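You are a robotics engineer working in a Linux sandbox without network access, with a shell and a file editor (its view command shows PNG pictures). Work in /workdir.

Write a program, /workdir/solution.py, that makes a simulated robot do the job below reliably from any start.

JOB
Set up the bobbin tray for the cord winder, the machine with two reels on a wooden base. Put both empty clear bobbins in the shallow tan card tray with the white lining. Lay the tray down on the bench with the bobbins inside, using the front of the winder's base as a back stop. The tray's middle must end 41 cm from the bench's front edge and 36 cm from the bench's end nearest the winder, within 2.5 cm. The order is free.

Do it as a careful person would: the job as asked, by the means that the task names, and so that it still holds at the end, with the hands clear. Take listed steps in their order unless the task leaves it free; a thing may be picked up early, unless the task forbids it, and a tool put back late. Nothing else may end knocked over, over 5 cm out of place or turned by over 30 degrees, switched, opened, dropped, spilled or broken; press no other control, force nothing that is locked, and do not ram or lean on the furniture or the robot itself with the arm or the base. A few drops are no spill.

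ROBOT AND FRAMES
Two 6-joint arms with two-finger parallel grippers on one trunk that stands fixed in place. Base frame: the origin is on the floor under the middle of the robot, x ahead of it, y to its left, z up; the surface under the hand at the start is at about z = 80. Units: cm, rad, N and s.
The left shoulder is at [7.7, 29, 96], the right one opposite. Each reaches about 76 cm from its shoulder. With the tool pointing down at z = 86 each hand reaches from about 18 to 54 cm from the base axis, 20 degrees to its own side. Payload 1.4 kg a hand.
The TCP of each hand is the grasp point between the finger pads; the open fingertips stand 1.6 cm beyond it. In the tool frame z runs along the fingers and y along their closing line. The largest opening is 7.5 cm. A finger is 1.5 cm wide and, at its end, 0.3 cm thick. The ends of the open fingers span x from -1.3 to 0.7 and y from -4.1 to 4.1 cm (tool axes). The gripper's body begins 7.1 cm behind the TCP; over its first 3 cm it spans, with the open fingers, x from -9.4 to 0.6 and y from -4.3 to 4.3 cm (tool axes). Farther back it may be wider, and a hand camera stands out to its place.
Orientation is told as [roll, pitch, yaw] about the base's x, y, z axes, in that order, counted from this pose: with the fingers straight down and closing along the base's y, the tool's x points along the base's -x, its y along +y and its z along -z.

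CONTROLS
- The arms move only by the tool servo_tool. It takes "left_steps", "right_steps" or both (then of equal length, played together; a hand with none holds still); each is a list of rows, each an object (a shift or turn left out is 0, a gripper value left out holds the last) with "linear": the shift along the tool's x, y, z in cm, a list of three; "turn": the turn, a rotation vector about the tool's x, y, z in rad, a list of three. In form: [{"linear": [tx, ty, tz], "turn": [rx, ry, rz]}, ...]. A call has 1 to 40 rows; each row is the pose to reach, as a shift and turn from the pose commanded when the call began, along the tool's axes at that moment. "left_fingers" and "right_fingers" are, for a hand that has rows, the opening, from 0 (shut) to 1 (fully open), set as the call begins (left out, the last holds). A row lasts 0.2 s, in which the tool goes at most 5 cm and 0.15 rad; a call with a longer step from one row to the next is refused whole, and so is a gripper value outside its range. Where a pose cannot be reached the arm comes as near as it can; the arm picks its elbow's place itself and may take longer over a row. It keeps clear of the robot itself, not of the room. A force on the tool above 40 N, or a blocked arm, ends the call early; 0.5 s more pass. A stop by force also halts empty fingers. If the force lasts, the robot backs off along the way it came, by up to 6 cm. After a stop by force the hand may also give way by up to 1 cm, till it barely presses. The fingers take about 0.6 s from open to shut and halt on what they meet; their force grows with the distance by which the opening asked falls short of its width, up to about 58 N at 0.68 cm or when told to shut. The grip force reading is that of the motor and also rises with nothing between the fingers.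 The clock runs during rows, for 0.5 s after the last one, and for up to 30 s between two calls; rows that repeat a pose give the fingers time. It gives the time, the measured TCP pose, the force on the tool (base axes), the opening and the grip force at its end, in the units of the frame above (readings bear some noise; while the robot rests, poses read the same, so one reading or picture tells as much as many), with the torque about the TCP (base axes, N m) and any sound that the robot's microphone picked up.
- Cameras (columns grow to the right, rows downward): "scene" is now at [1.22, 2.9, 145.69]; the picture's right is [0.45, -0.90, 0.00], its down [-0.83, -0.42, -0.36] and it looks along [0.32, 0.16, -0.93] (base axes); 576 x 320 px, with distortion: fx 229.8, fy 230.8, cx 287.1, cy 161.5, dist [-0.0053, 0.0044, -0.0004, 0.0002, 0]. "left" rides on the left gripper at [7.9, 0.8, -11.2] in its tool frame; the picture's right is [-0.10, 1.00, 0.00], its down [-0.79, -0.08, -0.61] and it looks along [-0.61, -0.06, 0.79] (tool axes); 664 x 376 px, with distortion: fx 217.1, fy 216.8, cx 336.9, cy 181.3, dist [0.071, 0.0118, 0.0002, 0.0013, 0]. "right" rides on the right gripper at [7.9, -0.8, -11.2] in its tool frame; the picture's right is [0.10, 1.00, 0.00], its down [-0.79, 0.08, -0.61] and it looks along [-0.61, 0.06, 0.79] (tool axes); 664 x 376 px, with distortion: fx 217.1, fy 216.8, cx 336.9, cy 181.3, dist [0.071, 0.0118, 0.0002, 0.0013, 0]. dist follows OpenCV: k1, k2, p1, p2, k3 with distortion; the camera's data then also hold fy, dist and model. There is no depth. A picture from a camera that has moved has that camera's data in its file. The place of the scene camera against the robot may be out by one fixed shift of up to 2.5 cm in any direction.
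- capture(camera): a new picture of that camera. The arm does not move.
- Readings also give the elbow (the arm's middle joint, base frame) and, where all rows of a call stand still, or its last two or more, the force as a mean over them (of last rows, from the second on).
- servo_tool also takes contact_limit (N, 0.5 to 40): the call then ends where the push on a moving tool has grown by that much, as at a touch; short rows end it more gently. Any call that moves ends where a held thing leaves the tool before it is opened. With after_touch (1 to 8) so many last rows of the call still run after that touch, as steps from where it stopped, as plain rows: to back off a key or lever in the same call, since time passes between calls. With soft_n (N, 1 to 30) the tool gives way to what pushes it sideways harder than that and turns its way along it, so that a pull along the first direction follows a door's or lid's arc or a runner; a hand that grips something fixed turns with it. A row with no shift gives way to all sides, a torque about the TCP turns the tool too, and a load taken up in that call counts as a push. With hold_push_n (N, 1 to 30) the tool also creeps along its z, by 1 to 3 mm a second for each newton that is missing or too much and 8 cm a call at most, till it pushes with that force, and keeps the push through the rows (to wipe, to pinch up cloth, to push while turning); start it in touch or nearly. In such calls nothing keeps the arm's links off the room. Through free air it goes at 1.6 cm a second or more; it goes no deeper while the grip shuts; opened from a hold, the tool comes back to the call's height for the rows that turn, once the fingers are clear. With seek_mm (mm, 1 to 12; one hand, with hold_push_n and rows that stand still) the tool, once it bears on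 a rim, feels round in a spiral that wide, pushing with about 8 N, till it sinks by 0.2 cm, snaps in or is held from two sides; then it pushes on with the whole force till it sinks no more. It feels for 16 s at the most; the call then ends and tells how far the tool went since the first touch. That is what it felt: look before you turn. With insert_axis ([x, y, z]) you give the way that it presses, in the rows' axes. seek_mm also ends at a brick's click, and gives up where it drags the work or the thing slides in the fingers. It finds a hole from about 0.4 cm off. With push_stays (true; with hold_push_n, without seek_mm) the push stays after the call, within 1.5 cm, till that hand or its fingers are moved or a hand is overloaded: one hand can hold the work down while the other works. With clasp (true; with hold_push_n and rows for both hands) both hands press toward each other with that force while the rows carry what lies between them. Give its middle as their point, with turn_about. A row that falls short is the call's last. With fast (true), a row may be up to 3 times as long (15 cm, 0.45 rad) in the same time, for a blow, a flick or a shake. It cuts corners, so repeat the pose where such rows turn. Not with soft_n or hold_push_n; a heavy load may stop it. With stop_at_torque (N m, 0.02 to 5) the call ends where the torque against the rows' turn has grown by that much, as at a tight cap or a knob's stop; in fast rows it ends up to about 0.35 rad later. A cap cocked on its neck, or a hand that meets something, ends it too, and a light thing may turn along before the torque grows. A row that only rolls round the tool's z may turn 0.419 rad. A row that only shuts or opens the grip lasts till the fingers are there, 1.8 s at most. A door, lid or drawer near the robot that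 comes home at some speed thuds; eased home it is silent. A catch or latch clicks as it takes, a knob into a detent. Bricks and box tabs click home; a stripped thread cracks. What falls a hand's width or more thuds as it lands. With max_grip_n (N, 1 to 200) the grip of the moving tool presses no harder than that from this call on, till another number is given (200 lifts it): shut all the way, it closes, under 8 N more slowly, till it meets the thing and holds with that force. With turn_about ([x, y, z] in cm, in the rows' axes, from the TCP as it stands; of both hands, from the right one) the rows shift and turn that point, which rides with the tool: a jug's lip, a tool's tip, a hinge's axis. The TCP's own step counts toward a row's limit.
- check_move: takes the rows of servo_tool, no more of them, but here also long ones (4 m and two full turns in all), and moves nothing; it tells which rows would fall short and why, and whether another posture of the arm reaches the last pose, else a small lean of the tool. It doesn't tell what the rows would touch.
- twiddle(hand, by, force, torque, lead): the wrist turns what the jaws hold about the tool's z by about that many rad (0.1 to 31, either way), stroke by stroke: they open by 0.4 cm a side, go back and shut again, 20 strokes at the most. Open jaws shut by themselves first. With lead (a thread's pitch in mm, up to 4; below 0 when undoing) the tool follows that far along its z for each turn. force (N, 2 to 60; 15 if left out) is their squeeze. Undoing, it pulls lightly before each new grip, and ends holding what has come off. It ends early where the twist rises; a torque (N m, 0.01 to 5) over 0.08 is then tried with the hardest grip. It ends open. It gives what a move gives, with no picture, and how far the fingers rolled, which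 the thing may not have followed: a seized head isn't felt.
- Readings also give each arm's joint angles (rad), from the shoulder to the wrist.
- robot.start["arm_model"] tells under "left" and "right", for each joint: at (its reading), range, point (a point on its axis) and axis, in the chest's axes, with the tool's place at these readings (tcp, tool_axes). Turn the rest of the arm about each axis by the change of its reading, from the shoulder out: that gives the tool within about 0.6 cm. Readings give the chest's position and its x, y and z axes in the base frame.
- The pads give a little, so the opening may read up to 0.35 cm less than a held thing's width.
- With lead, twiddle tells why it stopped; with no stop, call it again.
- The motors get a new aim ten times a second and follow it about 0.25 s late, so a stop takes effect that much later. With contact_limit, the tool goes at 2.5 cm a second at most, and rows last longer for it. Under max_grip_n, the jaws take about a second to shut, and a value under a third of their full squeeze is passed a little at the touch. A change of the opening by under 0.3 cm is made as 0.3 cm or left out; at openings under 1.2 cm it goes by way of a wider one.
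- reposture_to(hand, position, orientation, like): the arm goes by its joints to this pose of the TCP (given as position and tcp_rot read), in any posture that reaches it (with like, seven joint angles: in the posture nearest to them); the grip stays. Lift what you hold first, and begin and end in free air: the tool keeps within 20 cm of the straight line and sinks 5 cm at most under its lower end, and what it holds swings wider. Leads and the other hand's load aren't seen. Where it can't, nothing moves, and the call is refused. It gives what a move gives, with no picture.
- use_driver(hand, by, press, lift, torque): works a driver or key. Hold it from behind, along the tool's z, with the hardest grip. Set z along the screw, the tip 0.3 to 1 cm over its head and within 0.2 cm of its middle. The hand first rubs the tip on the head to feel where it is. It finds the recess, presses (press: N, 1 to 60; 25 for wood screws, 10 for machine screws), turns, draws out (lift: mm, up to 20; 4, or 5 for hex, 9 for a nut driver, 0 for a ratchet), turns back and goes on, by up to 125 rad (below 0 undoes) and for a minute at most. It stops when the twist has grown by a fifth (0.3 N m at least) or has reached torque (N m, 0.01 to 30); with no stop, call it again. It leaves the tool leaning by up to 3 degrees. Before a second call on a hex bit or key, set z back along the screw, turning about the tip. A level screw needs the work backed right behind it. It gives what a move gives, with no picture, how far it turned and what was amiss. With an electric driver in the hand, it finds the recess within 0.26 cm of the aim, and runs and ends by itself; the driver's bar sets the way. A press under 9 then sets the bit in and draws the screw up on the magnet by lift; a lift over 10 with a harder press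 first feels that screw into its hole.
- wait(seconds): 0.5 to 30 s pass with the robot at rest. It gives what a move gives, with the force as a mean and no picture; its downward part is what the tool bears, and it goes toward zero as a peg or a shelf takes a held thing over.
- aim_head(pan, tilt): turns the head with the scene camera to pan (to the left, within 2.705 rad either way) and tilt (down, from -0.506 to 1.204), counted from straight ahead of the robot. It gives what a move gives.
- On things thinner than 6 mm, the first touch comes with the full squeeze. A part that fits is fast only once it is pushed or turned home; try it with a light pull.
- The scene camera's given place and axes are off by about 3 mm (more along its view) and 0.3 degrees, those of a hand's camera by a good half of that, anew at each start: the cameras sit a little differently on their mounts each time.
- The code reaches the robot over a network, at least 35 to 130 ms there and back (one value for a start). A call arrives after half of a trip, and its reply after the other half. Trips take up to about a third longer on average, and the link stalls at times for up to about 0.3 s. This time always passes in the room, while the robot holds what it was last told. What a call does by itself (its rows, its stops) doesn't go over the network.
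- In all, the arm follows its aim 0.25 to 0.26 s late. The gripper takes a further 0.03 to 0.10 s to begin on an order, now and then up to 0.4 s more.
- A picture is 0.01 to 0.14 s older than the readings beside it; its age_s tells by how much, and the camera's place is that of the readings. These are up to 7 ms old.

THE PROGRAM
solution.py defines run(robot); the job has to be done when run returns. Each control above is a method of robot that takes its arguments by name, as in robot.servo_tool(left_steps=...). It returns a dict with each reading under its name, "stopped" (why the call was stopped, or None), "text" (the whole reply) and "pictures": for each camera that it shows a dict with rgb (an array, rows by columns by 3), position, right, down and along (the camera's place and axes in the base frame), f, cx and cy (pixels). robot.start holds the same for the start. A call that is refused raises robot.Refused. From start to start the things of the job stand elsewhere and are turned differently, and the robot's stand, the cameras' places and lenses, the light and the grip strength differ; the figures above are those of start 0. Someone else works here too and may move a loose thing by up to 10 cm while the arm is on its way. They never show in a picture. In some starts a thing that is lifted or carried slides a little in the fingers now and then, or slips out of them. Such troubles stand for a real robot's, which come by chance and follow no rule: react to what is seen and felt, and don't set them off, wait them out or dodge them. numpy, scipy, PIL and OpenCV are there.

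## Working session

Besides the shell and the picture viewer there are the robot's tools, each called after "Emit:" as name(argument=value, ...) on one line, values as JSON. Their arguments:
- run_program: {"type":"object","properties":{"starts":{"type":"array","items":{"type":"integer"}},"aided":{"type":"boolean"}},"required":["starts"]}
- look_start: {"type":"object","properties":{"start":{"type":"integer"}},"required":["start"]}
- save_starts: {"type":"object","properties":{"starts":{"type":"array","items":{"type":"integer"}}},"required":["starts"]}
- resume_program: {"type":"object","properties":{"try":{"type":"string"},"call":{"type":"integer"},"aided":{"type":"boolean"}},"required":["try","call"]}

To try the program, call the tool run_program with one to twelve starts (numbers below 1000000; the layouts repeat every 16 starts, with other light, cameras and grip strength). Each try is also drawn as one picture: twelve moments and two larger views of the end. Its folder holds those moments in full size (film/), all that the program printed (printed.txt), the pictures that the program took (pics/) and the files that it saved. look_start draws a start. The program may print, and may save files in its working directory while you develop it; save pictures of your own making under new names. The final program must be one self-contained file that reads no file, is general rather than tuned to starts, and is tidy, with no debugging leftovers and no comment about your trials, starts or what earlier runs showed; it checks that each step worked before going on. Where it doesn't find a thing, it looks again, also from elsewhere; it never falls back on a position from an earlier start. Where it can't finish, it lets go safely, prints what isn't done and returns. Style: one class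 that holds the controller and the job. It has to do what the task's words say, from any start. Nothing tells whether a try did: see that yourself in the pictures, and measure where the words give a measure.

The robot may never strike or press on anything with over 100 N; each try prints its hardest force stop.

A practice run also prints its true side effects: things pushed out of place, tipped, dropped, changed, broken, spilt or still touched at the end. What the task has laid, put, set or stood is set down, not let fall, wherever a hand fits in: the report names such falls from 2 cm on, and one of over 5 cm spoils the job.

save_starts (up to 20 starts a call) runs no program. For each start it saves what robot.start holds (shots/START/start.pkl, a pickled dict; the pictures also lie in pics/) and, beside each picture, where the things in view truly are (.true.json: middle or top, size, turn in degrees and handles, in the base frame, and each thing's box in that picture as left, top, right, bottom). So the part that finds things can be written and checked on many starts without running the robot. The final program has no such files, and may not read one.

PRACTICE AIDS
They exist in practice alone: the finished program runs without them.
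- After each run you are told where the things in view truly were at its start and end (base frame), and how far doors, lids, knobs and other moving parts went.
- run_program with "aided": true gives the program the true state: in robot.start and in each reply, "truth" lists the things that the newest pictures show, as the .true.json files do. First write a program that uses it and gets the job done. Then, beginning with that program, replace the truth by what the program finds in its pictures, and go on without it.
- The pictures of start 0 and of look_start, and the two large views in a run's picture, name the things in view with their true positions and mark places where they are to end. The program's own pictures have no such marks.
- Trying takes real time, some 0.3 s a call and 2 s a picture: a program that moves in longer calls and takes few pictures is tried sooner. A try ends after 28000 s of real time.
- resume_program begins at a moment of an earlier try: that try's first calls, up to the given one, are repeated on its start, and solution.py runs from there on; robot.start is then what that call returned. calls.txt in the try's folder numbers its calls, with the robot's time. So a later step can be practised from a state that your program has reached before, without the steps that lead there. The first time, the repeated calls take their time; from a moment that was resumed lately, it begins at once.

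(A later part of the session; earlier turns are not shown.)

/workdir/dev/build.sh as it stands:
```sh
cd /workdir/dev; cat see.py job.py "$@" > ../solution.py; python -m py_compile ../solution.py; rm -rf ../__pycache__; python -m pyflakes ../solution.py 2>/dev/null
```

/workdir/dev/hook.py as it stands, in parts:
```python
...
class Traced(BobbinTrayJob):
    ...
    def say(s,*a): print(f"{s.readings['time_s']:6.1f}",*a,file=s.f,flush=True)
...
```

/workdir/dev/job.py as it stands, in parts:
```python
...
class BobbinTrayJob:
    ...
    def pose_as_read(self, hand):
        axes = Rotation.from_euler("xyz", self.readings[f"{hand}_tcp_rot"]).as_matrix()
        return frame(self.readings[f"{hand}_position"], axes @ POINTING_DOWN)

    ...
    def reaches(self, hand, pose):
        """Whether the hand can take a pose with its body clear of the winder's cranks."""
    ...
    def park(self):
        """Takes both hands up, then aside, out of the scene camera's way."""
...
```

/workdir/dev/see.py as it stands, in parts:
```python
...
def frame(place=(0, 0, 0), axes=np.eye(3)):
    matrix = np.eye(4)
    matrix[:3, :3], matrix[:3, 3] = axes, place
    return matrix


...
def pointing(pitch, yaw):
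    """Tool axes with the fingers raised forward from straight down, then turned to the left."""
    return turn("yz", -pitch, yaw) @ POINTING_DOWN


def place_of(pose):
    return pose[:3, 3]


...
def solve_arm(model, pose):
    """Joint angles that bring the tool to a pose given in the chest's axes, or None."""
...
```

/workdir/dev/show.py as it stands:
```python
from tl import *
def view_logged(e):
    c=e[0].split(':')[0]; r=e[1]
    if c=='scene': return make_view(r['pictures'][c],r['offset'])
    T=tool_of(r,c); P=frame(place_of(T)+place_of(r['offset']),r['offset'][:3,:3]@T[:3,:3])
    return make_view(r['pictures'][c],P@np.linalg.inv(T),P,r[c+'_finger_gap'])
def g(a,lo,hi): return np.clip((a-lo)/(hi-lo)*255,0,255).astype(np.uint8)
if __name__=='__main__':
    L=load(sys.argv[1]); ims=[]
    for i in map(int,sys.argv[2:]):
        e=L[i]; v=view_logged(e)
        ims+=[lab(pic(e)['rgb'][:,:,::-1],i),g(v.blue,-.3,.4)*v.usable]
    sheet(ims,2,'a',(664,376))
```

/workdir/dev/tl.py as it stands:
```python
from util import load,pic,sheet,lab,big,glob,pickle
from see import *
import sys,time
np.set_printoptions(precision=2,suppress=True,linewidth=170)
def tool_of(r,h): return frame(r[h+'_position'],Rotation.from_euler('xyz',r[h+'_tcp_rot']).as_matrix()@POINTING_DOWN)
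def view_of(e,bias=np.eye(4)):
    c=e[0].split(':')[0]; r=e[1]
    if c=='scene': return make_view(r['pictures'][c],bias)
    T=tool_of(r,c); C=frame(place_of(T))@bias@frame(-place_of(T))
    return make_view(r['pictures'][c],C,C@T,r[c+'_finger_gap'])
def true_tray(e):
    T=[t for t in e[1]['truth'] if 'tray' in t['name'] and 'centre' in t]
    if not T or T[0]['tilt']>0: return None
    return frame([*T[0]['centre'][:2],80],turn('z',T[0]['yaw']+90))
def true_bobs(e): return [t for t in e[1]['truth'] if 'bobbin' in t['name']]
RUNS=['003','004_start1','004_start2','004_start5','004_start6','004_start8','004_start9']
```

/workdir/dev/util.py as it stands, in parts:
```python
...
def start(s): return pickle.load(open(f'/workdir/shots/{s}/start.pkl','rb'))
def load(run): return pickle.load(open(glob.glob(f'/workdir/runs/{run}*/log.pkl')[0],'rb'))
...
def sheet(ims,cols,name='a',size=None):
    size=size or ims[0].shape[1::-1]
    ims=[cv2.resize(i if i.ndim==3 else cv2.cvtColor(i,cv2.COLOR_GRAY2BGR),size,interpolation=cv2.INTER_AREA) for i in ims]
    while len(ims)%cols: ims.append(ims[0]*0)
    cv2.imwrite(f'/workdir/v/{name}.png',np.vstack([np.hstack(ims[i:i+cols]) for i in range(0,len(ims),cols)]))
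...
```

```bash
cd /workdir/dev; T=../runs/011_start11/trace.txt; grep -E "SURVEY|INSIDE|DROP|SPOT" $T | cut -c1-150 | head -20; n=$(grep -n "stayed" $T | head -1 | cut -d: -f1); sed -n "$((n-12)),$((n+6))p" $T | cut -c1-180; echo; T=../runs/011_start10/trace.txt; n=$(grep -n "DROPPED" $T | head -1 | cut -d: -f1);  m=$(grep -n "left the tool" $T | head -1 | cut -d: -f1); sed -n "$((n)),$((m+12))p" $T | grep -vE "park|withdraw|fingers left 7.5" | cut -c1-180
```

```text
   8.5 SURVEY tray [32.81 -2.72 80.  ] -0.3 m0.74 stop [59.75  2.85 80.  ] goal [58.45  2.86 80.  ] [ 40.38 -23.97  82.2 ]S m0.93 [38.37 13.04 82.2 ]S
  15.3 INSIDE
  18.1 SPOT [ 39.4  -23.13  82.12]S m0.93
  21.6 SPOT [ 39.9  -23.    82.17]S m0.91
  24.1 SPOT [ 40.18 -23.09  82.42]S m0.87
  39.9 DROPPED 0.3
  51.3 SURVEY tray [32.8  -2.72 80.  ] -0.3 m0.75 stop [59.75  2.85 80.  ] goal [58.45  2.86 80.  ] [38.39 13.05 82.2 ]S m0.91 [ 43.87 -17.85  81.45]L
  56.4 INSIDE
  59.1 SPOT [38.78 13.44 81.97]S m0.94
  63.5 SPOT [38.96 13.54 81.98]S m0.94
  65.8 SPOT [38.96 13.59 82.12]S m0.92
  78.2 DROPPED 0.15
  90.7 SURVEY tray [32.8  -2.72 80.  ] -0.4 m0.75 stop [59.75  2.85 80.  ] goal [58.45  2.86 80.  ] [ 43.86 -17.86  81.45]L-80 m0.88 [44.04  9.04 81.4
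  95.2 INSIDE
  97.8 SPOT [ 42.98 -17.18  81.33]L100 m0.84
 102.9 SPOT [ 43.69 -17.09  81.36]L100 m0.83
 105.6 SPOT [ 44.01 -17.08  81.44]L99 m0.82
 133.4 SURVEY tray [32.75 -3.34 80.  ] -0.4 m0.75 stop [59.75  2.85 80.  ] goal [58.45  2.86 80.  ] [44.02  9.02 81.45]L70 m0.87 [ 49.54 -26.86  81.45
 138.4 INSIDE [-1.95 -2.65  2.45]
 138.4 INSIDE [-1.95 -2.65  2.45]
 180.7   work_with<work_with left [28.7  -3.92 97.  ] p15 y-0 err [0.49 0.23 0.56] 0.9 F [-3.2, 4.9, -2.4] gap 7.49  
 180.7 look 23 left calibrate<calibrate bobbin[32.8 -4.9 81.7]y-90.0t90 bobbin[33.1  0.6 81.7]y-91.0t90 tray[33.6 -2.8 81.9]y-90.0t0
 180.7 CAL left [-0.4  -0.4   0.16] [-0.13  1.25 -0.81] m0.73
 180.7 INSIDE [-1.95 -2.32  2.45] [-1.62  3.65  2.45]
 183.0   fingers left 2.6 -> 2.61 0.1
 184.9   bring_tray<run left [28.8   4.62 88.1 ] p45 y-0 err [-0.15 -0.09 -0.32] 0.9 F [3.1, -4.1, -0.1] gap 2.61  
 184.9 look 24 left calibrate<calibrate bobbin[32.8 -4.9 81.7]y-90.0t90 bobbin[33.1  0.6 81.7]y-91.0t90 tray[33.6 -2.8 81.9]y-90.0t0
 184.9 CAL left [-0.57 -0.57 -0.08] [ 0.96  0.38 -0.43] m0.70
 186.8   bring_tray<run left [30.8   4.62 86.1 ] p45 y-0 err [ 0.11 -0.1   0.63] 0.9 F [-1.4, -0.1, 2.2] gap 2.61  
 187.8   bring_tray<run left [30.8   4.62 86.1 ] p45 y-0 err [ 0.01  0.1  -0.07] 0.4 F [-0.9, -0.3, 1.7] gap 2.61  
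 189.0   bring_tray<run left [30.8   4.62 82.6 ] p45 y-0 err [-0.02  0.09  2.33] 0.3 F [0.2, -0.2, 2.4] gap 2.61 OUT 
 189.7   bring_tray<run left [30.8   4.62 82.6 ] p45 y-0 err [-0.03  0.1   2.32] 0.3 F [0.0, 0.5, 1.3] gap 2.61 OUT 
 189.7 SETBACK the left hand stayed 2.3 cm short of a pose
 191.1   withdraw<park left [30.38  4.72 86.92] p45 y-0 err [-0.09  0.46 -0.83] 1.1 F [-0.1, 0.2, -2.6] gap 2.61  
 192.1   withdraw<park left [30.38  4.72 86.92] p45 y-0 err [ 0.06 -0.09  0.07] 0.3 F [-1.3, 1.6, -2.7] gap 2.61  
 194.5   withdraw<park left [20.44  4.7  97.  ] p45 y-0 err [-0.12 -0.   -0.14] 0.5 F [0.5, 1.4, -3.9] gap 2.61  
 197.7   park<look_around left [ 27.  38. 102.] p20 y15 err [-0.13 -0.19  0.17] 0.9 F [-2.6, -3.5, -4.1] gap 2.61  
 199.9   fingers left 7.5 -> 7.49 0.1
 201.0 look 25 scene look_around<survey bobbin[32.8 -4.9 81.7]y-90.0t90 bobbin[33.1  0.6 81.7]y-91.0t90 tray[33.6 -2.8 81.9]y-90.0t0

  37.6 DROPPED 0.3
  39.6   carry_bobbin<bring_bobbin left [31.98 -2.53 88.39] p15 y-0 err [0.17 0.11 0.56] 0.9 F [-3.1, 4.8, -1.7] gap 0.0  
  39.6 SETBACK the left hand doesn't hold what it should (gap 0.0 cm)
  41.3   fingers left 3.0 -> 2.99 0.1
  49.3 look 5 scene look_around<survey bobbin[ 40.8 -22.6  82.2]y-104.0t0 bobbin[42.3  5.5 82.2]y95.0t0 tray[32.9 -6.9 81.9]y-90.0t0
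  49.3 SURVEY tray [31.97 -5.53 80.  ] -0.1 m0.75 stop [59.28 -4.94 80.  ] goal [58.38 -4.93 80.  ] [41.53  6.83 82.2 ]S m0.93 [ 40.   -21.32  82.19]S m0.90 [ 49.61 -34.31  81.46]L
  54.1   work_with<work_with left [27.92 -5.53 97.  ] p15 y-0 err [0.21 0.25 0.41] 0.3 F [-4.6, 10.2, -5.2] gap 7.49  
  54.1 look 6 left calibrate<calibrate bobbin[ 40.8 -22.6  82.2]y-104.0t0 bobbin[42.3  5.5 82.2]y95.0t0 tray[32.9 -6.9 81.9]y-90.0t0
  54.1 CAL left [-0.43  2.56  0.07] [ 0.86  2.11 -3.23] m0.78
  54.1 INSIDE
  56.5   confirm_bobbin<bring_bobbin left [38.23  8.04 97.  ] p15 y-20 err [-0.12 -0.17 -0.61] 0.8 F [3.3, -3.3, 1.3] gap 7.49  
  56.5 look 7 left spot_bobbin<spot_bobbin bobbin[ 40.8 -22.6  82.2]y-104.0t0 bobbin[42.3  5.5 82.2]y95.0t0 tray[32.9 -6.9 81.9]y-90.0t0
  56.5 SPOT [41.74  7.39 82.09]S m0.94
  58.6   fingers left 5.3 -> 5.28 0.1
  60.0   pick_bobbin<bring_bobbin left [41.74  7.39 88.79] p15 y-20 err [ 0.1  -0.26  1.02] 1.0 F [0.5, -1.5, 2.1] gap 5.28  
  60.9   pick_bobbin<bring_bobbin left [41.74  7.39 88.79] p15 y-20 err [-0.1   0.06 -0.15] 0.3 F [-6.9, 4.7, -0.8] gap 5.28  
  60.9 look 8 left spot_bobbin<spot_bobbin bobbin[ 40.8 -22.6  82.2]y-104.0t0 bobbin[42.3  5.5 82.2]y95.0t0 tray[32.9 -6.9 81.9]y-90.0t0
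  60.9 SPOT [41.97  7.43 81.97]S m0.95
  63.1   pick_bobbin<bring_bobbin left [41.97  7.43 83.67] p15 y-20 err [ 0.12 -0.02  0.22] 0.1 F [0.2, -0.5, 1.8] gap 5.28  
  63.1 look 9 left spot_bobbin<spot_bobbin bobbin[ 40.8 -22.6  82.2]y-104.0t0 bobbin[42.3  5.5 82.2]y95.0t0 tray[32.9 -6.9 81.9]y-90.0t0
  63.1 SPOT [42.04  7.43 82.13]S m0.93
  66.7   fingers left 0 -> 2.73 15.2
  68.3   carry_bobbin<bring_bobbin left [41.93  7.55 88.26] p15 y-20 err [-0.17  0.13 -1.17] 1.4 F [-0.5, 0.6, -2.5] gap 2.73  
  69.3   carry_bobbin<bring_bobbin left [41.93  7.55 88.26] p15 y-20 err [-0.09 -0.08  0.01] 0.4 F [2.7, -1.1, -1.7] gap 2.73  
  70.6   carry_bobbin<bring_bobbin left [38.88  4.47 88.77] p29 y-20 err [0.21 0.04 0.38] 0.5 F [0.7, 1.0, -0.8] gap 2.73  
  75.4   fingers left 0 -> 0.0 26.1
  75.4 DROPPED 0.3
  77.1   carry_bobbin<bring_bobbin left [31.97 -2.53 88.26] p15 y-0 err [0.09 0.15 0.58] 1.3 F [-3.1, 5.2, -0.6] gap 0.0  
  77.1 SETBACK the left hand doesn't hold what it should (gap 0.0 cm)
  78.7   fingers left 3.0 -> 2.99 0.1
  86.6 look 10 scene look_around<survey bobbin[ 40.8 -22.6  82.2]y-104.0t0 bobbin[44.8  1.3 81.5]y76.0t90 tray[32.9 -6.9 81.9]y-90.0t0
  86.6 SURVEY tray [31.97 -5.53 80.  ] -0.1 m0.75 stop [59.28 -4.94 80.  ] goal [58.38 -4.93 80.  ] [ 39.96 -21.29  82.19]S m0.91 [43.93  2.63 81.45]L76 m0.84 [ 49.59 -34.33  81.46
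  90.8   work_with<work_with right [27.92 -5.53 97.  ] p15 y-0 err [-0.07 -0.16  0.11] 0.4 F [0.8, 0.7, -0.2] gap 7.49  
  90.8 look 11 right calibrate<calibrate bobbin[ 40.8 -22.6  82.2]y-104.0t0 bobbin[44.8  1.3 81.5]y76.0t90 tray[32.9 -6.9 81.9]y-90.0t0
  90.8 CAL right [-0.89  1.02  0.16] [-0.77  2.07 -1.93] m0.81
  90.8 INSIDE
  93.4   confirm_bobbin<bring_bobbin right [ 36.5 -21.9  97. ] p15 y10 err [-0.28  0.15  0.03] 0.2 F [-5.2, -0.7, -2.0] gap 7.49  
  93.4 look 12 right spot_bobbin<spot_bobbin bobbin[ 40.8 -22.6  82.2]y-104.0t0 bobbin[44.8  1.3 81.5]y76.0t90 tray[32.9 -6.9 81.9]y-90.0t0
  93.4 SPOT [ 40.29 -21.89  81.87]S m0.93
  95.5   fingers right 5.3 -> 5.3 0.2
  97.0   pick_bobbin<bring_bobbin right [ 40.29 -21.89  88.57] p15 y10 err [0.29 0.19 0.56] 0.7 F [-1.0, 0.1, 1.9] gap 5.3  
  98.0   pick_bobbin<bring_bobbin right [ 40.29 -21.89  88.57] p15 y10 err [-0.05 -0.05 -0.12] 0.2 F [2.6, 1.0, 1.6] gap 5.3  
  98.0 look 13 right spot_bobbin<spot_bobbin bobbin[ 40.8 -22.6  82.2]y-104.0t0 bobbin[44.8  1.3 81.5]y76.0t90 tray[32.9 -6.9 81.9]y-90.0t0
  98.0 SPOT [ 40.38 -21.66  82.02]S m0.94
 100.1   pick_bobbin<bring_bobbin right [ 40.38 -21.66  83.72] p15 y10 err [ 0.07 -0.07  0.16] 0.2 F [-1.1, -1.2, 1.7] gap 5.3  
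 100.1 look 14 right spot_bobbin<spot_bobbin bobbin[ 40.8 -22.6  82.2]y-104.0t0 bobbin[44.8  1.3 81.5]y76.0t90 tray[32.9 -6.9 81.9]y-90.0t0
 100.1 SPOT [ 40.44 -21.28  82.03]S m0.94
 101.6   pick_bobbin<bring_bobbin right [ 40.44 -21.28  83.73] p15 y10 err [ 0.02 -0.11 -0.22] 0.4 F [-1.5, -1.1, -0.1] gap 5.3  
 104.8   fingers right 0 -> 2.7 13.9
 106.4   carry_bobbin<bring_bobbin right [ 40.44 -21.3   88.24] p15 y10 err [-0.36 -0.09 -0.99] 1.4 F [-0.1, 0.1, -2.1] gap 2.7  
 107.3   carry_bobbin<bring_bobbin right [ 40.44 -21.3   88.24] p15 y10 err [-0.05 -0.04  0.06] 0.1 F [0.1, -0.3, -2.6] gap 2.7  
 109.7   carry_bobbin<bring_bobbin right [31.97 -8.53 88.24] p15 y-0 err [0.18 0.12 0.35] 0.6 F [-0.2, -1.9, -0.3] gap 2.7  
 109.7 look 15 right carry_bobbin<bring_bobbin bobbin[32.6 -9.9 87.1]y-114.0t1 bobbin[44.8  1.3 81.5]y76.0t90 tray[32.9 -6.9 81.9]y-90.0t0
 110.9   set_down<carry_bobbin right [32.2  -8.48 88.59] p15 y-0 err [-0.08 -0.    0.16] 0.2 F [-2.7, -2.7, -1.2] gap 2.7  
 112.8   set_down<carry_bobbin right [32.2  -8.48 83.6 ] p15 y-0 err [0.16 0.19 0.46] 0.7 F [0.0, 0.0, 2.3] gap 2.7  
 114.0   set_down<carry_bobbin right [32.2  -8.48 83.6 ] p15 y-0 err [0.15 0.08 0.28] 0.7 F [-2.1, 0.1, 3.6] gap 2.7  
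 116.0   fingers right 4.0 -> 4.0 0.0
 125.0   fingers right 7.5 -> 7.49 0.1
 126.0 look 16 scene look_around<survey bobbin[32.8 -9.9 82.5]y-114.0t0 bobbin[44.8  1.3 81.5]y76.0t90 tray[32.9 -6.9 81.9]y-90.0t0
 126.0 SURVEY tray [31.97 -5.53 80.  ] -0.1 m0.75 stop [59.28 -4.94 80.  ] goal [58.38 -4.93 80.  ] [43.93  2.63 81.45]L76 m0.84 [ 49.03 -33.9   82.2 ]S m0.63
 130.9   work_with<work_with left [27.92 -5.53 97.  ] p15 y-0 err [-0.03  0.15  0.43] 0.5 F [-2.6, 6.7, -2.8] gap 7.49  
 130.9 look 17 left calibrate<calibrate bobbin[32.8 -9.9 82.5]y-114.0t0 bobbin[44.8  1.3 81.5]y76.0t90 tray[32.9 -6.9 81.9]y-90.0t0
 130.9 CAL left [-0.41  2.44  0.09] [ 1.23  2.24 -3.04] m0.78
 130.9 INSIDE [-0.32 -2.99  2.45]
 130.9 INSIDE [-0.32 -2.99  2.45]
 133.4   confirm_bobbin<bring_bobbin left [40.08  3.59 97.  ] p15 y-14 err [-0.21  0.02  0.11] 0.4 F [-5.3, 4.5, -1.8] gap 7.49  
 133.4 look 18 left spot_bobbin<spot_bobbin bobbin[32.8 -9.9 82.5]y-114.0t0 bobbin[44.8  1.3 81.5]y76.0t90 tray[32.9 -6.9 81.9]y-90.0t0
 133.4 SPOT [44.27  3.03 80.98]L76 m0.86
 135.7   fingers left 5.3 -> 5.28 0.0
 137.3   pick_bobbin<bring_bobbin left [44.27  3.03 86.73] p15 y-14 err [ 0.13 -0.27  0.24] 0.3 F [-2.2, 1.3, 1.6] gap 5.28  
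 137.3 look 19 left spot_bobbin<spot_bobbin bobbin[32.8 -9.9 82.5]y-114.0t0 bobbin[44.8  1.3 81.5]y76.0t90 tray[32.9 -6.9 81.9]y-90.0t0
 137.3 SPOT [44.3   3.13 81.44]L76 m0.87
 140.0   pick_bobbin<bring_bobbin left [44.3   3.13 82.19] p15 y-14 err [ 0.06 -0.1   0.06] 0.4 F [0.4, -0.8, 2.7] gap 5.28  
 140.0 look 20 left spot_bobbin<spot_bobbin bobbin[32.8 -9.9 82.5]y-114.0t0 bobbin[44.8  1.3 81.5]y76.0t90 tray[32.9 -6.9 81.9]y-90.0t0
 140.0 SPOT [44.43  3.15 81.48]L76 m0.87
 144.0 SETBACK a move was stopped: stopped in row 1 (left hand): the held thing left the tool; the commanded pose is now the measured one
 154.8 look 21 scene look_around<survey bobbin[32.8 -9.9 82.5]y-114.0t0 bobbin[14.4 31.7  1.5]y114.0t90 tray[32.9 -6.9 81.9]y-90.0t0
 154.8 SURVEY tray [31.97 -5.53 80.  ] -0.1 m0.75 stop [59.28 -4.94 80.  ] goal [58.38 -4.93 80.  ] [ 49.62 -34.32  81.45]L46 m0.63
 159.8   work_with<work_with left [27.92 -5.53 97.  ] p15 y-0 err [-0.23  0.11  0.05] 0.3 F [-3.2, 7.5, -3.9] gap 7.49  
 159.8 look 22 left calibrate<calibrate bobbin[32.8 -9.9 82.5]y-114.0t0 bobbin[14.4 31.7  1.5]y114.0t90 tray[32.9 -6.9 81.9]y-90.0t0
 159.8 CAL left [-0.43  2.5   0.05] [ 1.04  2.17 -3.15] m0.78
 159.8 INSIDE [-0.32 -2.99  2.45]
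```

```bash
cd /workdir/dev; awk '$1>95 && $1<172' ../runs/011_start11/trace.txt | grep -vE "park<|fingers left 7.5|pick_bobbin" | cut -c1-170; python - <<'E'
from show import *
L=load('011_start11'); I=[i for i,e in enumerate(L) if 95<e[1]['time_s']<172 and not e[0].startswith('scene')]
print(I); sheet([lab(pic(L[i])['rgb'][:,:,::-1],i) for i in I if i in I[2:5]+I[-3:]],3,'a',(530,300))
E
```

```text
  95.2   work_with<work_with right [28.75 -2.72 97.  ] p15 y-0 err [ 0.01 -0.24  0.17] 0.5 F [-2.5, -4.8, -2.4] gap 7.49  
  95.2 look 11 right calibrate<calibrate bobbin[ 44.7 -16.7  81.5]y-79.0t90 bobbin[44.6 10.2 81.5]y71.0t90 tray[33.6 -1.6 81.9]y-90.0t0
  95.2 CAL right [-1.28 -0.03  0.75] [2.29 1.   0.72] m0.78
  95.2 INSIDE
  97.8   confirm_bobbin<bring_bobbin right [ 39.96 -18.58  97.  ] p15 y10 err [-0.17  0.26  0.08] 0.7 F [-6.3, -1.5, -3.0] gap 7.49  
  97.8 look 12 right spot_bobbin<spot_bobbin bobbin[ 44.7 -16.7  81.5]y-79.0t90 bobbin[44.6 10.2 81.5]y71.0t90 tray[33.6 -1.6 81.9]y-90.0t0
  97.8 SPOT [ 42.98 -17.18  81.33]L100 m0.84
 100.3   fingers right 5.3 -> 5.3 0.0
 102.9 look 13 right spot_bobbin<spot_bobbin bobbin[ 44.7 -16.7  81.5]y-79.0t90 bobbin[44.6 10.2 81.5]y71.0t90 tray[33.6 -1.6 81.9]y-90.0t0
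 102.9 SPOT [ 43.69 -17.09  81.36]L100 m0.83
 105.6 look 14 right spot_bobbin<spot_bobbin bobbin[ 44.7 -16.7  81.5]y-79.0t90 bobbin[44.6 10.2 81.5]y71.0t90 tray[33.6 -1.6 81.9]y-90.0t0
 105.6 SPOT [ 44.01 -17.08  81.44]L99 m0.82
 111.7   fingers right 0 -> 2.85 14.5
 113.3   carry_bobbin<bring_bobbin right [ 44.48 -16.93  86.89] p15 y10 err [-0.5  -0.17 -1.39] 1.9 F [-0.5, -0.3, -1.5] gap 2.85  
 114.3   carry_bobbin<bring_bobbin right [ 44.48 -16.93  86.89] p15 y10 err [ 0.06 -0.11  0.11] 0.3 F [2.7, 1.6, -1.7] gap 2.85  
 116.9   carry_bobbin<bring_bobbin right [32.78 -5.72 86.89] p15 y-0 err [ 0.2  -0.21  0.39] 0.5 F [0.6, -1.4, 0.2] gap 2.85  
 116.9 look 15 right carry_bobbin<bring_bobbin bobbin[32.8 -5.3 86.5]y-89.0t91 bobbin[44.6 10.2 81.5]y71.0t90 tray[33.6 -1.6 81.9]y-90.0t0
 118.3   set_down<carry_bobbin right [32.8  -5.36 87.28] p15 y-0 err [ 0.01 -0.01  0.22] 0.7 F [-3.3, -4.7, -0.8] gap 2.85  
 120.3   set_down<carry_bobbin right [32.8  -5.36 82.36] p15 y-0 err [0.22 0.2  0.4 ] 0.5 F [-3.0, -2.6, 1.0] gap 2.85  
 121.3   set_down<carry_bobbin right [32.8  -5.36 82.36] p15 y-0 err [0.17 0.14 0.13] 0.6 F [0.6, 0.6, 2.5] gap 2.85  
 122.8   fingers right 4.2 -> 4.13 0.0
 124.2   withdraw<park right [32.58 -5.21 84.5 ] p16 y-0 err [-0.42 -0.54 -1.16] 2.1 F [-0.1, -1.9, -2.3] gap 4.13  
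 125.4   withdraw<park right [32.58 -5.21 84.5 ] p16 y-0 err [-0.07  0.   -0.01] 0.2 F [2.6, 1.4, -1.8] gap 4.13  
 127.6   withdraw<park right [28.99 -5.21 97.  ] p16 y-0 err [-0.07  0.1   0.  ] 0.5 F [0.1, -1.4, -3.7] gap 4.13  
 132.4   fingers right 7.5 -> 7.45 0.0
 133.4 look 16 scene look_around<survey bobbin[32.8 -4.7 81.7]y-90.0t90 bobbin[44.6 10.2 81.5]y71.0t90 tray[33.6 -2.2 81.9]y-90.0t0
 133.4 SURVEY tray [32.75 -3.34 80.  ] -0.4 m0.75 stop [59.75  2.85 80.  ] goal [58.45  2.86 80.  ] [44.02  9.02 81.45]L70 m0.87 [ 49.54 -26.86  81.45]L46 m0.66
 138.4   work_with<work_with left [28.7  -3.34 97.  ] p15 y-0 err [-0.12  0.11  0.27] 0.5 F [-3.8, 6.8, -3.1] gap 7.49  
 138.4 look 17 left calibrate<calibrate bobbin[32.8 -4.7 81.7]y-90.0t90 bobbin[44.6 10.2 81.5]y71.0t90 tray[33.6 -2.2 81.9]y-90.0t0
 138.4 CAL left [-0.4  -0.35  0.13] [-0.24  1.2  -0.82] m0.73
 138.4 INSIDE [-1.95 -2.65  2.45]
 138.4 INSIDE [-1.95 -2.65  2.45]
 141.1   confirm_bobbin<bring_bobbin left [40.29 10.37 97.  ] p15 y-20 err [-0.01 -0.17 -0.04] 0.6 F [-1.8, 0.7, -0.7] gap 7.49  
 141.1 look 18 left spot_bobbin<spot_bobbin bobbin[32.8 -4.7 81.7]y-90.0t90 bobbin[44.6 10.2 81.5]y71.0t90 tray[33.6 -2.2 81.9]y-90.0t0
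 141.1 SPOT [44.47  9.38 80.94]L70 m0.88
 143.5   fingers left 5.3 -> 5.3 0.1
 145.1 look 19 left spot_bobbin<spot_bobbin bobbin[32.8 -4.7 81.7]y-90.0t90 bobbin[44.6 10.2 81.5]y71.0t90 tray[33.6 -2.2 81.9]y-90.0t0
 145.1 SPOT [44.48  9.66 81.3 ]L70 m0.87
 149.0 look 20 left spot_bobbin<spot_bobbin bobbin[32.8 -4.7 81.7]y-90.0t90 bobbin[44.6 10.2 81.5]y71.0t90 tray[33.6 -2.2 81.9]y-90.0t0
 149.0 SPOT [44.57  9.73 81.39]L70 m0.87
 153.3   fingers left 0 -> 2.81 11.4
 155.0   carry_bobbin<bring_bobbin left [44.46  9.41 86.67] p15 y-21 err [-0.48  0.29 -1.3 ] 1.9 F [0.4, -0.4, -2.3] gap 2.81  
 156.2   carry_bobbin<bring_bobbin left [44.46  9.41 86.67] p15 y-21 err [-0.03  0.14  0.06] 0.3 F [-4.5, 1.8, -1.8] gap 2.81  
 158.5   carry_bobbin<bring_bobbin left [32.77 -0.34 86.67] p15 y-0 err [ 0.35 -0.13  0.14] 0.8 F [1.4, 0.6, -0.8] gap 2.81  
 158.5 look 21 left carry_bobbin<bring_bobbin bobbin[32.8 -4.7 81.7]y-90.0t90 bobbin[33.4  0.5 86.1]y-80.0t88 tray[33.6 -2.2 81.9]y-90.0t0
 159.9   set_down<carry_bobbin left [32.9  -0.18 86.81] p15 y-0 err [-0.05  0.01 -0.01] 0.2 F [2.0, -1.9, -1.0] gap 2.81  
 161.7   set_down<carry_bobbin left [32.9  -0.18 82.28] p15 y-0 err [ 0.24 -0.21  0.92] 0.9 F [-0.2, -0.9, 2.2] gap 2.81  
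 162.6   set_down<carry_bobbin left [32.9  -0.18 82.28] p15 y-0 err [-0.04  0.08  0.06] 0.3 F [-2.1, 1.7, 2.1] gap 2.81  
 164.2   fingers left 4.1 -> 4.13 0.1
 165.6   withdraw<park left [32.46 -0.09 84.35] p16 y-0 err [-0.27  0.55 -1.31] 1.8 F [0.6, 0.2, -1.8] gap 4.13  
 166.8   withdraw<park left [32.46 -0.09 84.35] p16 y-0 err [0.05 0.   0.04] 0.4 F [-0.2, 0.3, -3.0] gap 4.13  
 169.0   withdraw<park left [29.06 -0.09 97.  ] p15 y-0 err [-0.17 -0.17 -0.01] 0.5 F [2.0, -2.9, -0.3] gap 4.13  
[11, 12, 13, 14, 15, 17, 18, 19, 20, 21]
```

View /workdir/v/a.png

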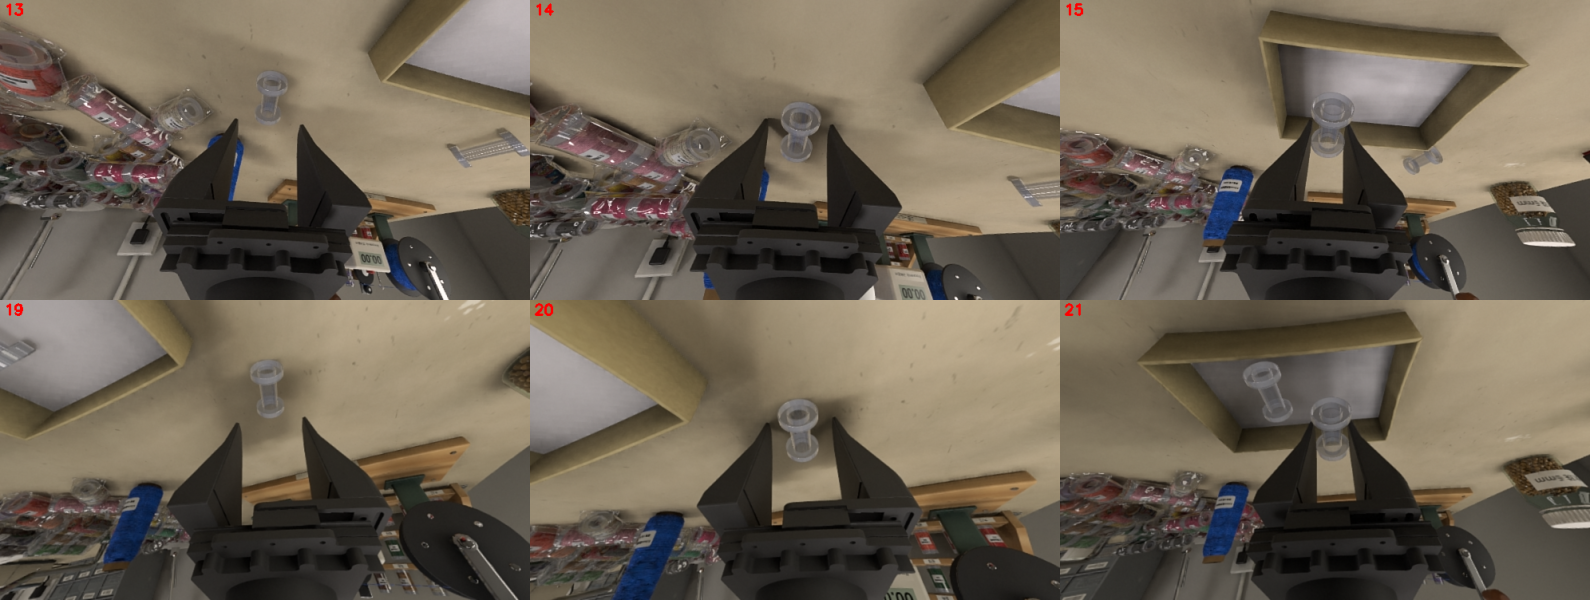

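```bash
cd /workdir/dev; cat > sc_chk.py <<'E'

def scenario(j):
    def chk(h,target):
        step=np.linalg.inv(j.pose_as_read(h))@target
        t=_time.time(); r=j.robot.check_move(**{h+'_steps':[{'linear':place_of(step).tolist(),'turn':Rotation.from_matrix(step[:3,:3]).as_rotvec().tolist()}]})
        return r,_time.time()-t
    def go():
        j.park()
        r,t=chk('left',frame([31.3,5.2,82.6],pointing(45,0))); j.say(t,{k:v for k,v in r.items() if k!='pictures'})
        r,t=chk('left',frame([36,5.2,82.6],pointing(45,0))); j.say(t,{k:v for k,v in r.items() if k!='pictures'})
        r,t=chk('left',frame([86,5.2,82.6],pointing(45,0))); j.say(t,r['text'])
        ok=chk('left',frame([40,10,90],pointing(25,0)))[0]['text']
        for pitch in (15,25,35,45):
            for y in (20,12,4,-4,-12):
                row=''
                for x in range(19,40,3):
                    P=frame([x,y,82.6],pointing(pitch,0)); r,t=chk('left',P)
                    row+=('.' if 'short' not in r['text'] or r['text']==ok else 'X')+('.' if j.reaches('left',P) else 'm')+' '
                j.say(pitch,y,row)
    j.run=go
E
sh build.sh hook.py sc_chk.py
```

```text
(no output)
```

Emit:
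run_program(starts=[11], aided=true)

```text
start 11: the program ran to its end; ended at 19 s after 148 calls; force stops 0; side effects: none; picture: runs/012_start11/film.png
truly, at the start (base frame, cm): empty bobbin middle [41.2, -22.8, 82.2], turned -74.0 degrees; kraft sample tray top [33.6, -1.6, 80.2], turned -90.0 degrees; empty bobbin middle [39.0, 14.2, 82.2], turned -14.0 degrees; kraft sample tray middle [33.6, -1.6, 81.9], turned -90.0 degrees; packing bench middle [63.8, -60.0, 40.0], turned -90.0 degrees; order card middle [30.0, -50.0, 80.0], turned -90.0 degrees; calculator middle [28.0, 30.0, 81.0], turned -96.0 degrees; rubber stamp middle [40.0, 33.0, 83.9], turned -82.0 degrees; wrapped lilac spool middle [47.7, -40.9, 81.4], turned 174.0 degrees; marker pen middle [32.0, -70.0, 80.9], turned -90.0 degrees; wrapped dusky rose spool middle [49.9, -54.2, 81.5], turned -17.0 degrees; wrapped coral spool middle [48.8, -36.4, 81.4], turned 72.0 degrees; bead jar lid middle [54.0, 33.0, 88.9], turned -80.0 degrees; clear pack of orange cord middle [53.7, -43.6, 81.5], turned -90.0 degrees; bead jar middle [54.0, 33.0, 84.6], turned -80.0 degrees; wrapped plum spool middle [54.6, -55.4, 81.5], turned -111.0 degrees
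truly, at the end (base frame, cm): empty bobbin middle [41.2, -22.8, 82.2], turned -74.0 degrees; kraft sample tray top [33.6, -1.6, 80.2], turned -90.0 degrees; empty bobbin middle [39.0, 14.2, 82.2], turned -14.0 degrees; kraft sample tray middle [33.6, -1.6, 81.9], turned -90.0 degrees; packing bench middle [63.8, -60.0, 40.0], turned -90.0 degrees; calculator middle [28.0, 30.0, 81.0], turned -96.0 degrees; rubber stamp middle [40.0, 33.0, 83.9], turned -82.0 degrees; order card middle [30.0, -50.0, 80.0], turned -90.0 degrees; wrapped lilac spool middle [47.7, -40.9, 81.4], turned 174.0 degrees; bead jar lid middle [54.0, 33.0, 88.9], turned -80.0 degrees; wrapped coral spool middle [48.8, -36.4, 81.4], turned 72.0 degrees; bead jar middle [54.0, 33.0, 84.6], turned -80.0 degrees; wrapped ivory spool middle [50.4, -25.7, 81.4], turned 46.0 degrees; blossom twin pack middle [53.5, -31.1, 81.4], turned -52.0 degrees; clear pack of orange cord middle [53.7, -43.6, 81.5], turned -90.0 degrees; wrapped dusky rose spool middle [49.9, -54.2, 81.5], turned -17.0 degrees
```

```bash
cd /workdir/dev; tail -n +5 ../runs/012_start11/trace.txt | cut -c1-900
```

```text
   7.1 0.2884979248046875 {'stopped': None, 'text': "left hand would fall short: row 1 (row 1: the arm would meet the robot's body; short by 3.5 cm and 0.052 rad; no clear posture reaches the last pose from here; it does with the tool turned by [-0.122, 0.192, -0.14] rad about the base axes)", 'left hand would fall short': "row 1 (row 1: the arm would meet the robot's body; short by 3.5 cm and 0.052 rad; no clear posture reaches the last pose from here; it does with the tool turned by [-0.122, 0.192, -0.14] rad about the base axes)", 'truth': [{'name': 'empty bobbin', 'centre': [41.2, -22.8, 82.2], 'size': [2.9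, 2.9, 4.4], 'yaw': -74.0, 'tilt': 0, 'foot_top_z': [80.0, 84.4]}, {'name': 'kraft sample tray', 'top': [33.6, -1.6, 80.2], 'size': [16.7, 10.0], 'yaw': -90.0}, {'name': 'empty bobbin', 'centre': [39.0, 14.2, 82.2], 'size': [2.9, 2.9, 4.4], 'yaw': -14.0, 'tilt': 0, 'foot_top_z': [8
   7.1 0.26155614852905273 {'stopped': None, 'text': 'every row is in reach', 'every row is in reach': '', 'truth': [{'name': 'empty bobbin', 'centre': [41.2, -22.8, 82.2], 'size': [2.9, 2.9, 4.4], 'yaw': -74.0, 'tilt': 0, 'foot_top_z': [80.0, 84.4]}, {'name': 'kraft sample tray', 'top': [33.6, -1.6, 80.2], 'size': [16.7, 10.0], 'yaw': -90.0}, {'name': 'empty bobbin', 'centre': [39.0, 14.2, 82.2], 'size': [2.9, 2.9, 4.4], 'yaw': -14.0, 'tilt': 0, 'foot_top_z': [80.0, 84.4]}, {'name': 'kraft sample tray', 'centre': [33.6, -1.6, 81.9], 'size': [17.3, 10.5, 3.8], 'yaw': -90.0, 'tilt': 0, 'foot_top_z': [80.0, 83.7]}, {'name': 'packing bench', 'centre': [63.8, -60.0, 40.0], 'size': [200.0, 91.6, 80.0], 'yaw': -90.0, 'tilt': 0, 'foot_top_z': [0.0, 80.0]}, {'name': 'calculator', 'centre': [28.0, 30.0, 81.0], 'size': [10.0, 14.5, 2.0], 'yaw': -96.0, 'tilt': 0, 'foot_top_z': [80.0, 82.0]}, {'name
   7.1 0.32242655754089355 left hand would fall short: row 1 (row 1: the arm is stretched; short by 23.3 cm and 0.175 rad; no clear posture reaches the last pose from here)
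   7.1 15 20 Xm Xm .m .m .. .. .. 
   7.1 15 12 .m .. .. .. .. .. .. 
   7.1 15 4 .. .. .. .. .. .. .. 
   7.1 15 -4 .. .. .. .. .. .. .. 
   7.1 15 -12 .. .. .. .. .. .. .. 
   7.1 25 20 Xm Xm Xm .m .m .. .. 
   7.1 25 12 .m .m .m .. .. .. .. 
   7.1 25 4 .. .. .. .. .. .. .. 
   7.1 25 -4 .. .. .. .. .. .. .. 
   7.1 25 -12 .. .. .. .. .. .. .. 
   7.1 35 20 Xm Xm Xm .m .m .m .m 
   7.1 35 12 Xm .m .m .m .m .. .. 
   7.1 35 4 X. X. .. .. .. .. .. 
   7.1 35 -4 X. .. .. .. .. .. .. 
   7.1 35 -12 X. X. X. .. .. .. .. 
   7.1 45 20 Xm Xm Xm Xm Xm .m .m 
   7.1 45 12 Xm Xm Xm Xm Xm .m .. 
   7.1 45 4 X. X. X. X. X. .. .. 
   7.1 45 -4 X. X. X. X. X. .. .. 
   7.1 45 -12 X. X. X. X. X. .. .. 
```

```bash
cd /workdir/dev; python - <<'E'
from tl import *
from util import start
s=start(11); m=s['arm_model']['left']; C=frame(s['chest position'],np.array(s['chest axes']).T)
print(np.array(m['range']).T)
for p,x,y in [(35,31,12),(35,34,12),(35,37,20),(45,34,12),(45,37,20),(15,25,20),(25,28,20),(45,40,14)]:
    print(p,x,y,solve_arm(m,np.linalg.inv(C)@frame([x,y,82.6],pointing(p,0))))
E
```

```text
[[-2.58 -1.54  0.    0.03 -1.54  0.03 -2.06]
 [ 3.02  2.06  0.    3.05  1.54  3.11  2.06]]
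35 31 12 [0.76 0.08 0.   2.47 0.12 1.98 0.66]
35 34 12 [0.68 0.16 0.   2.39 0.1  1.94 0.59]
35 37 20 [ 0.38  0.1   0.    2.47 -0.    1.78  0.31]
45 34 12 [ 0.75  0.12  0.    2.53 -0.14  2.07  0.58]
45 37 20 [ 0.42  0.05  0.    2.64 -0.29  1.86  0.31]
15 25 20 [ 0.48 -0.09  0.    2.55  0.45  1.69  0.47]
25 28 20 [ 0.48 -0.12  0.    2.61  0.26  1.77  0.44]
45 40 14 [ 0.56  0.23  0.    2.41 -0.2   1.96  0.42]
```

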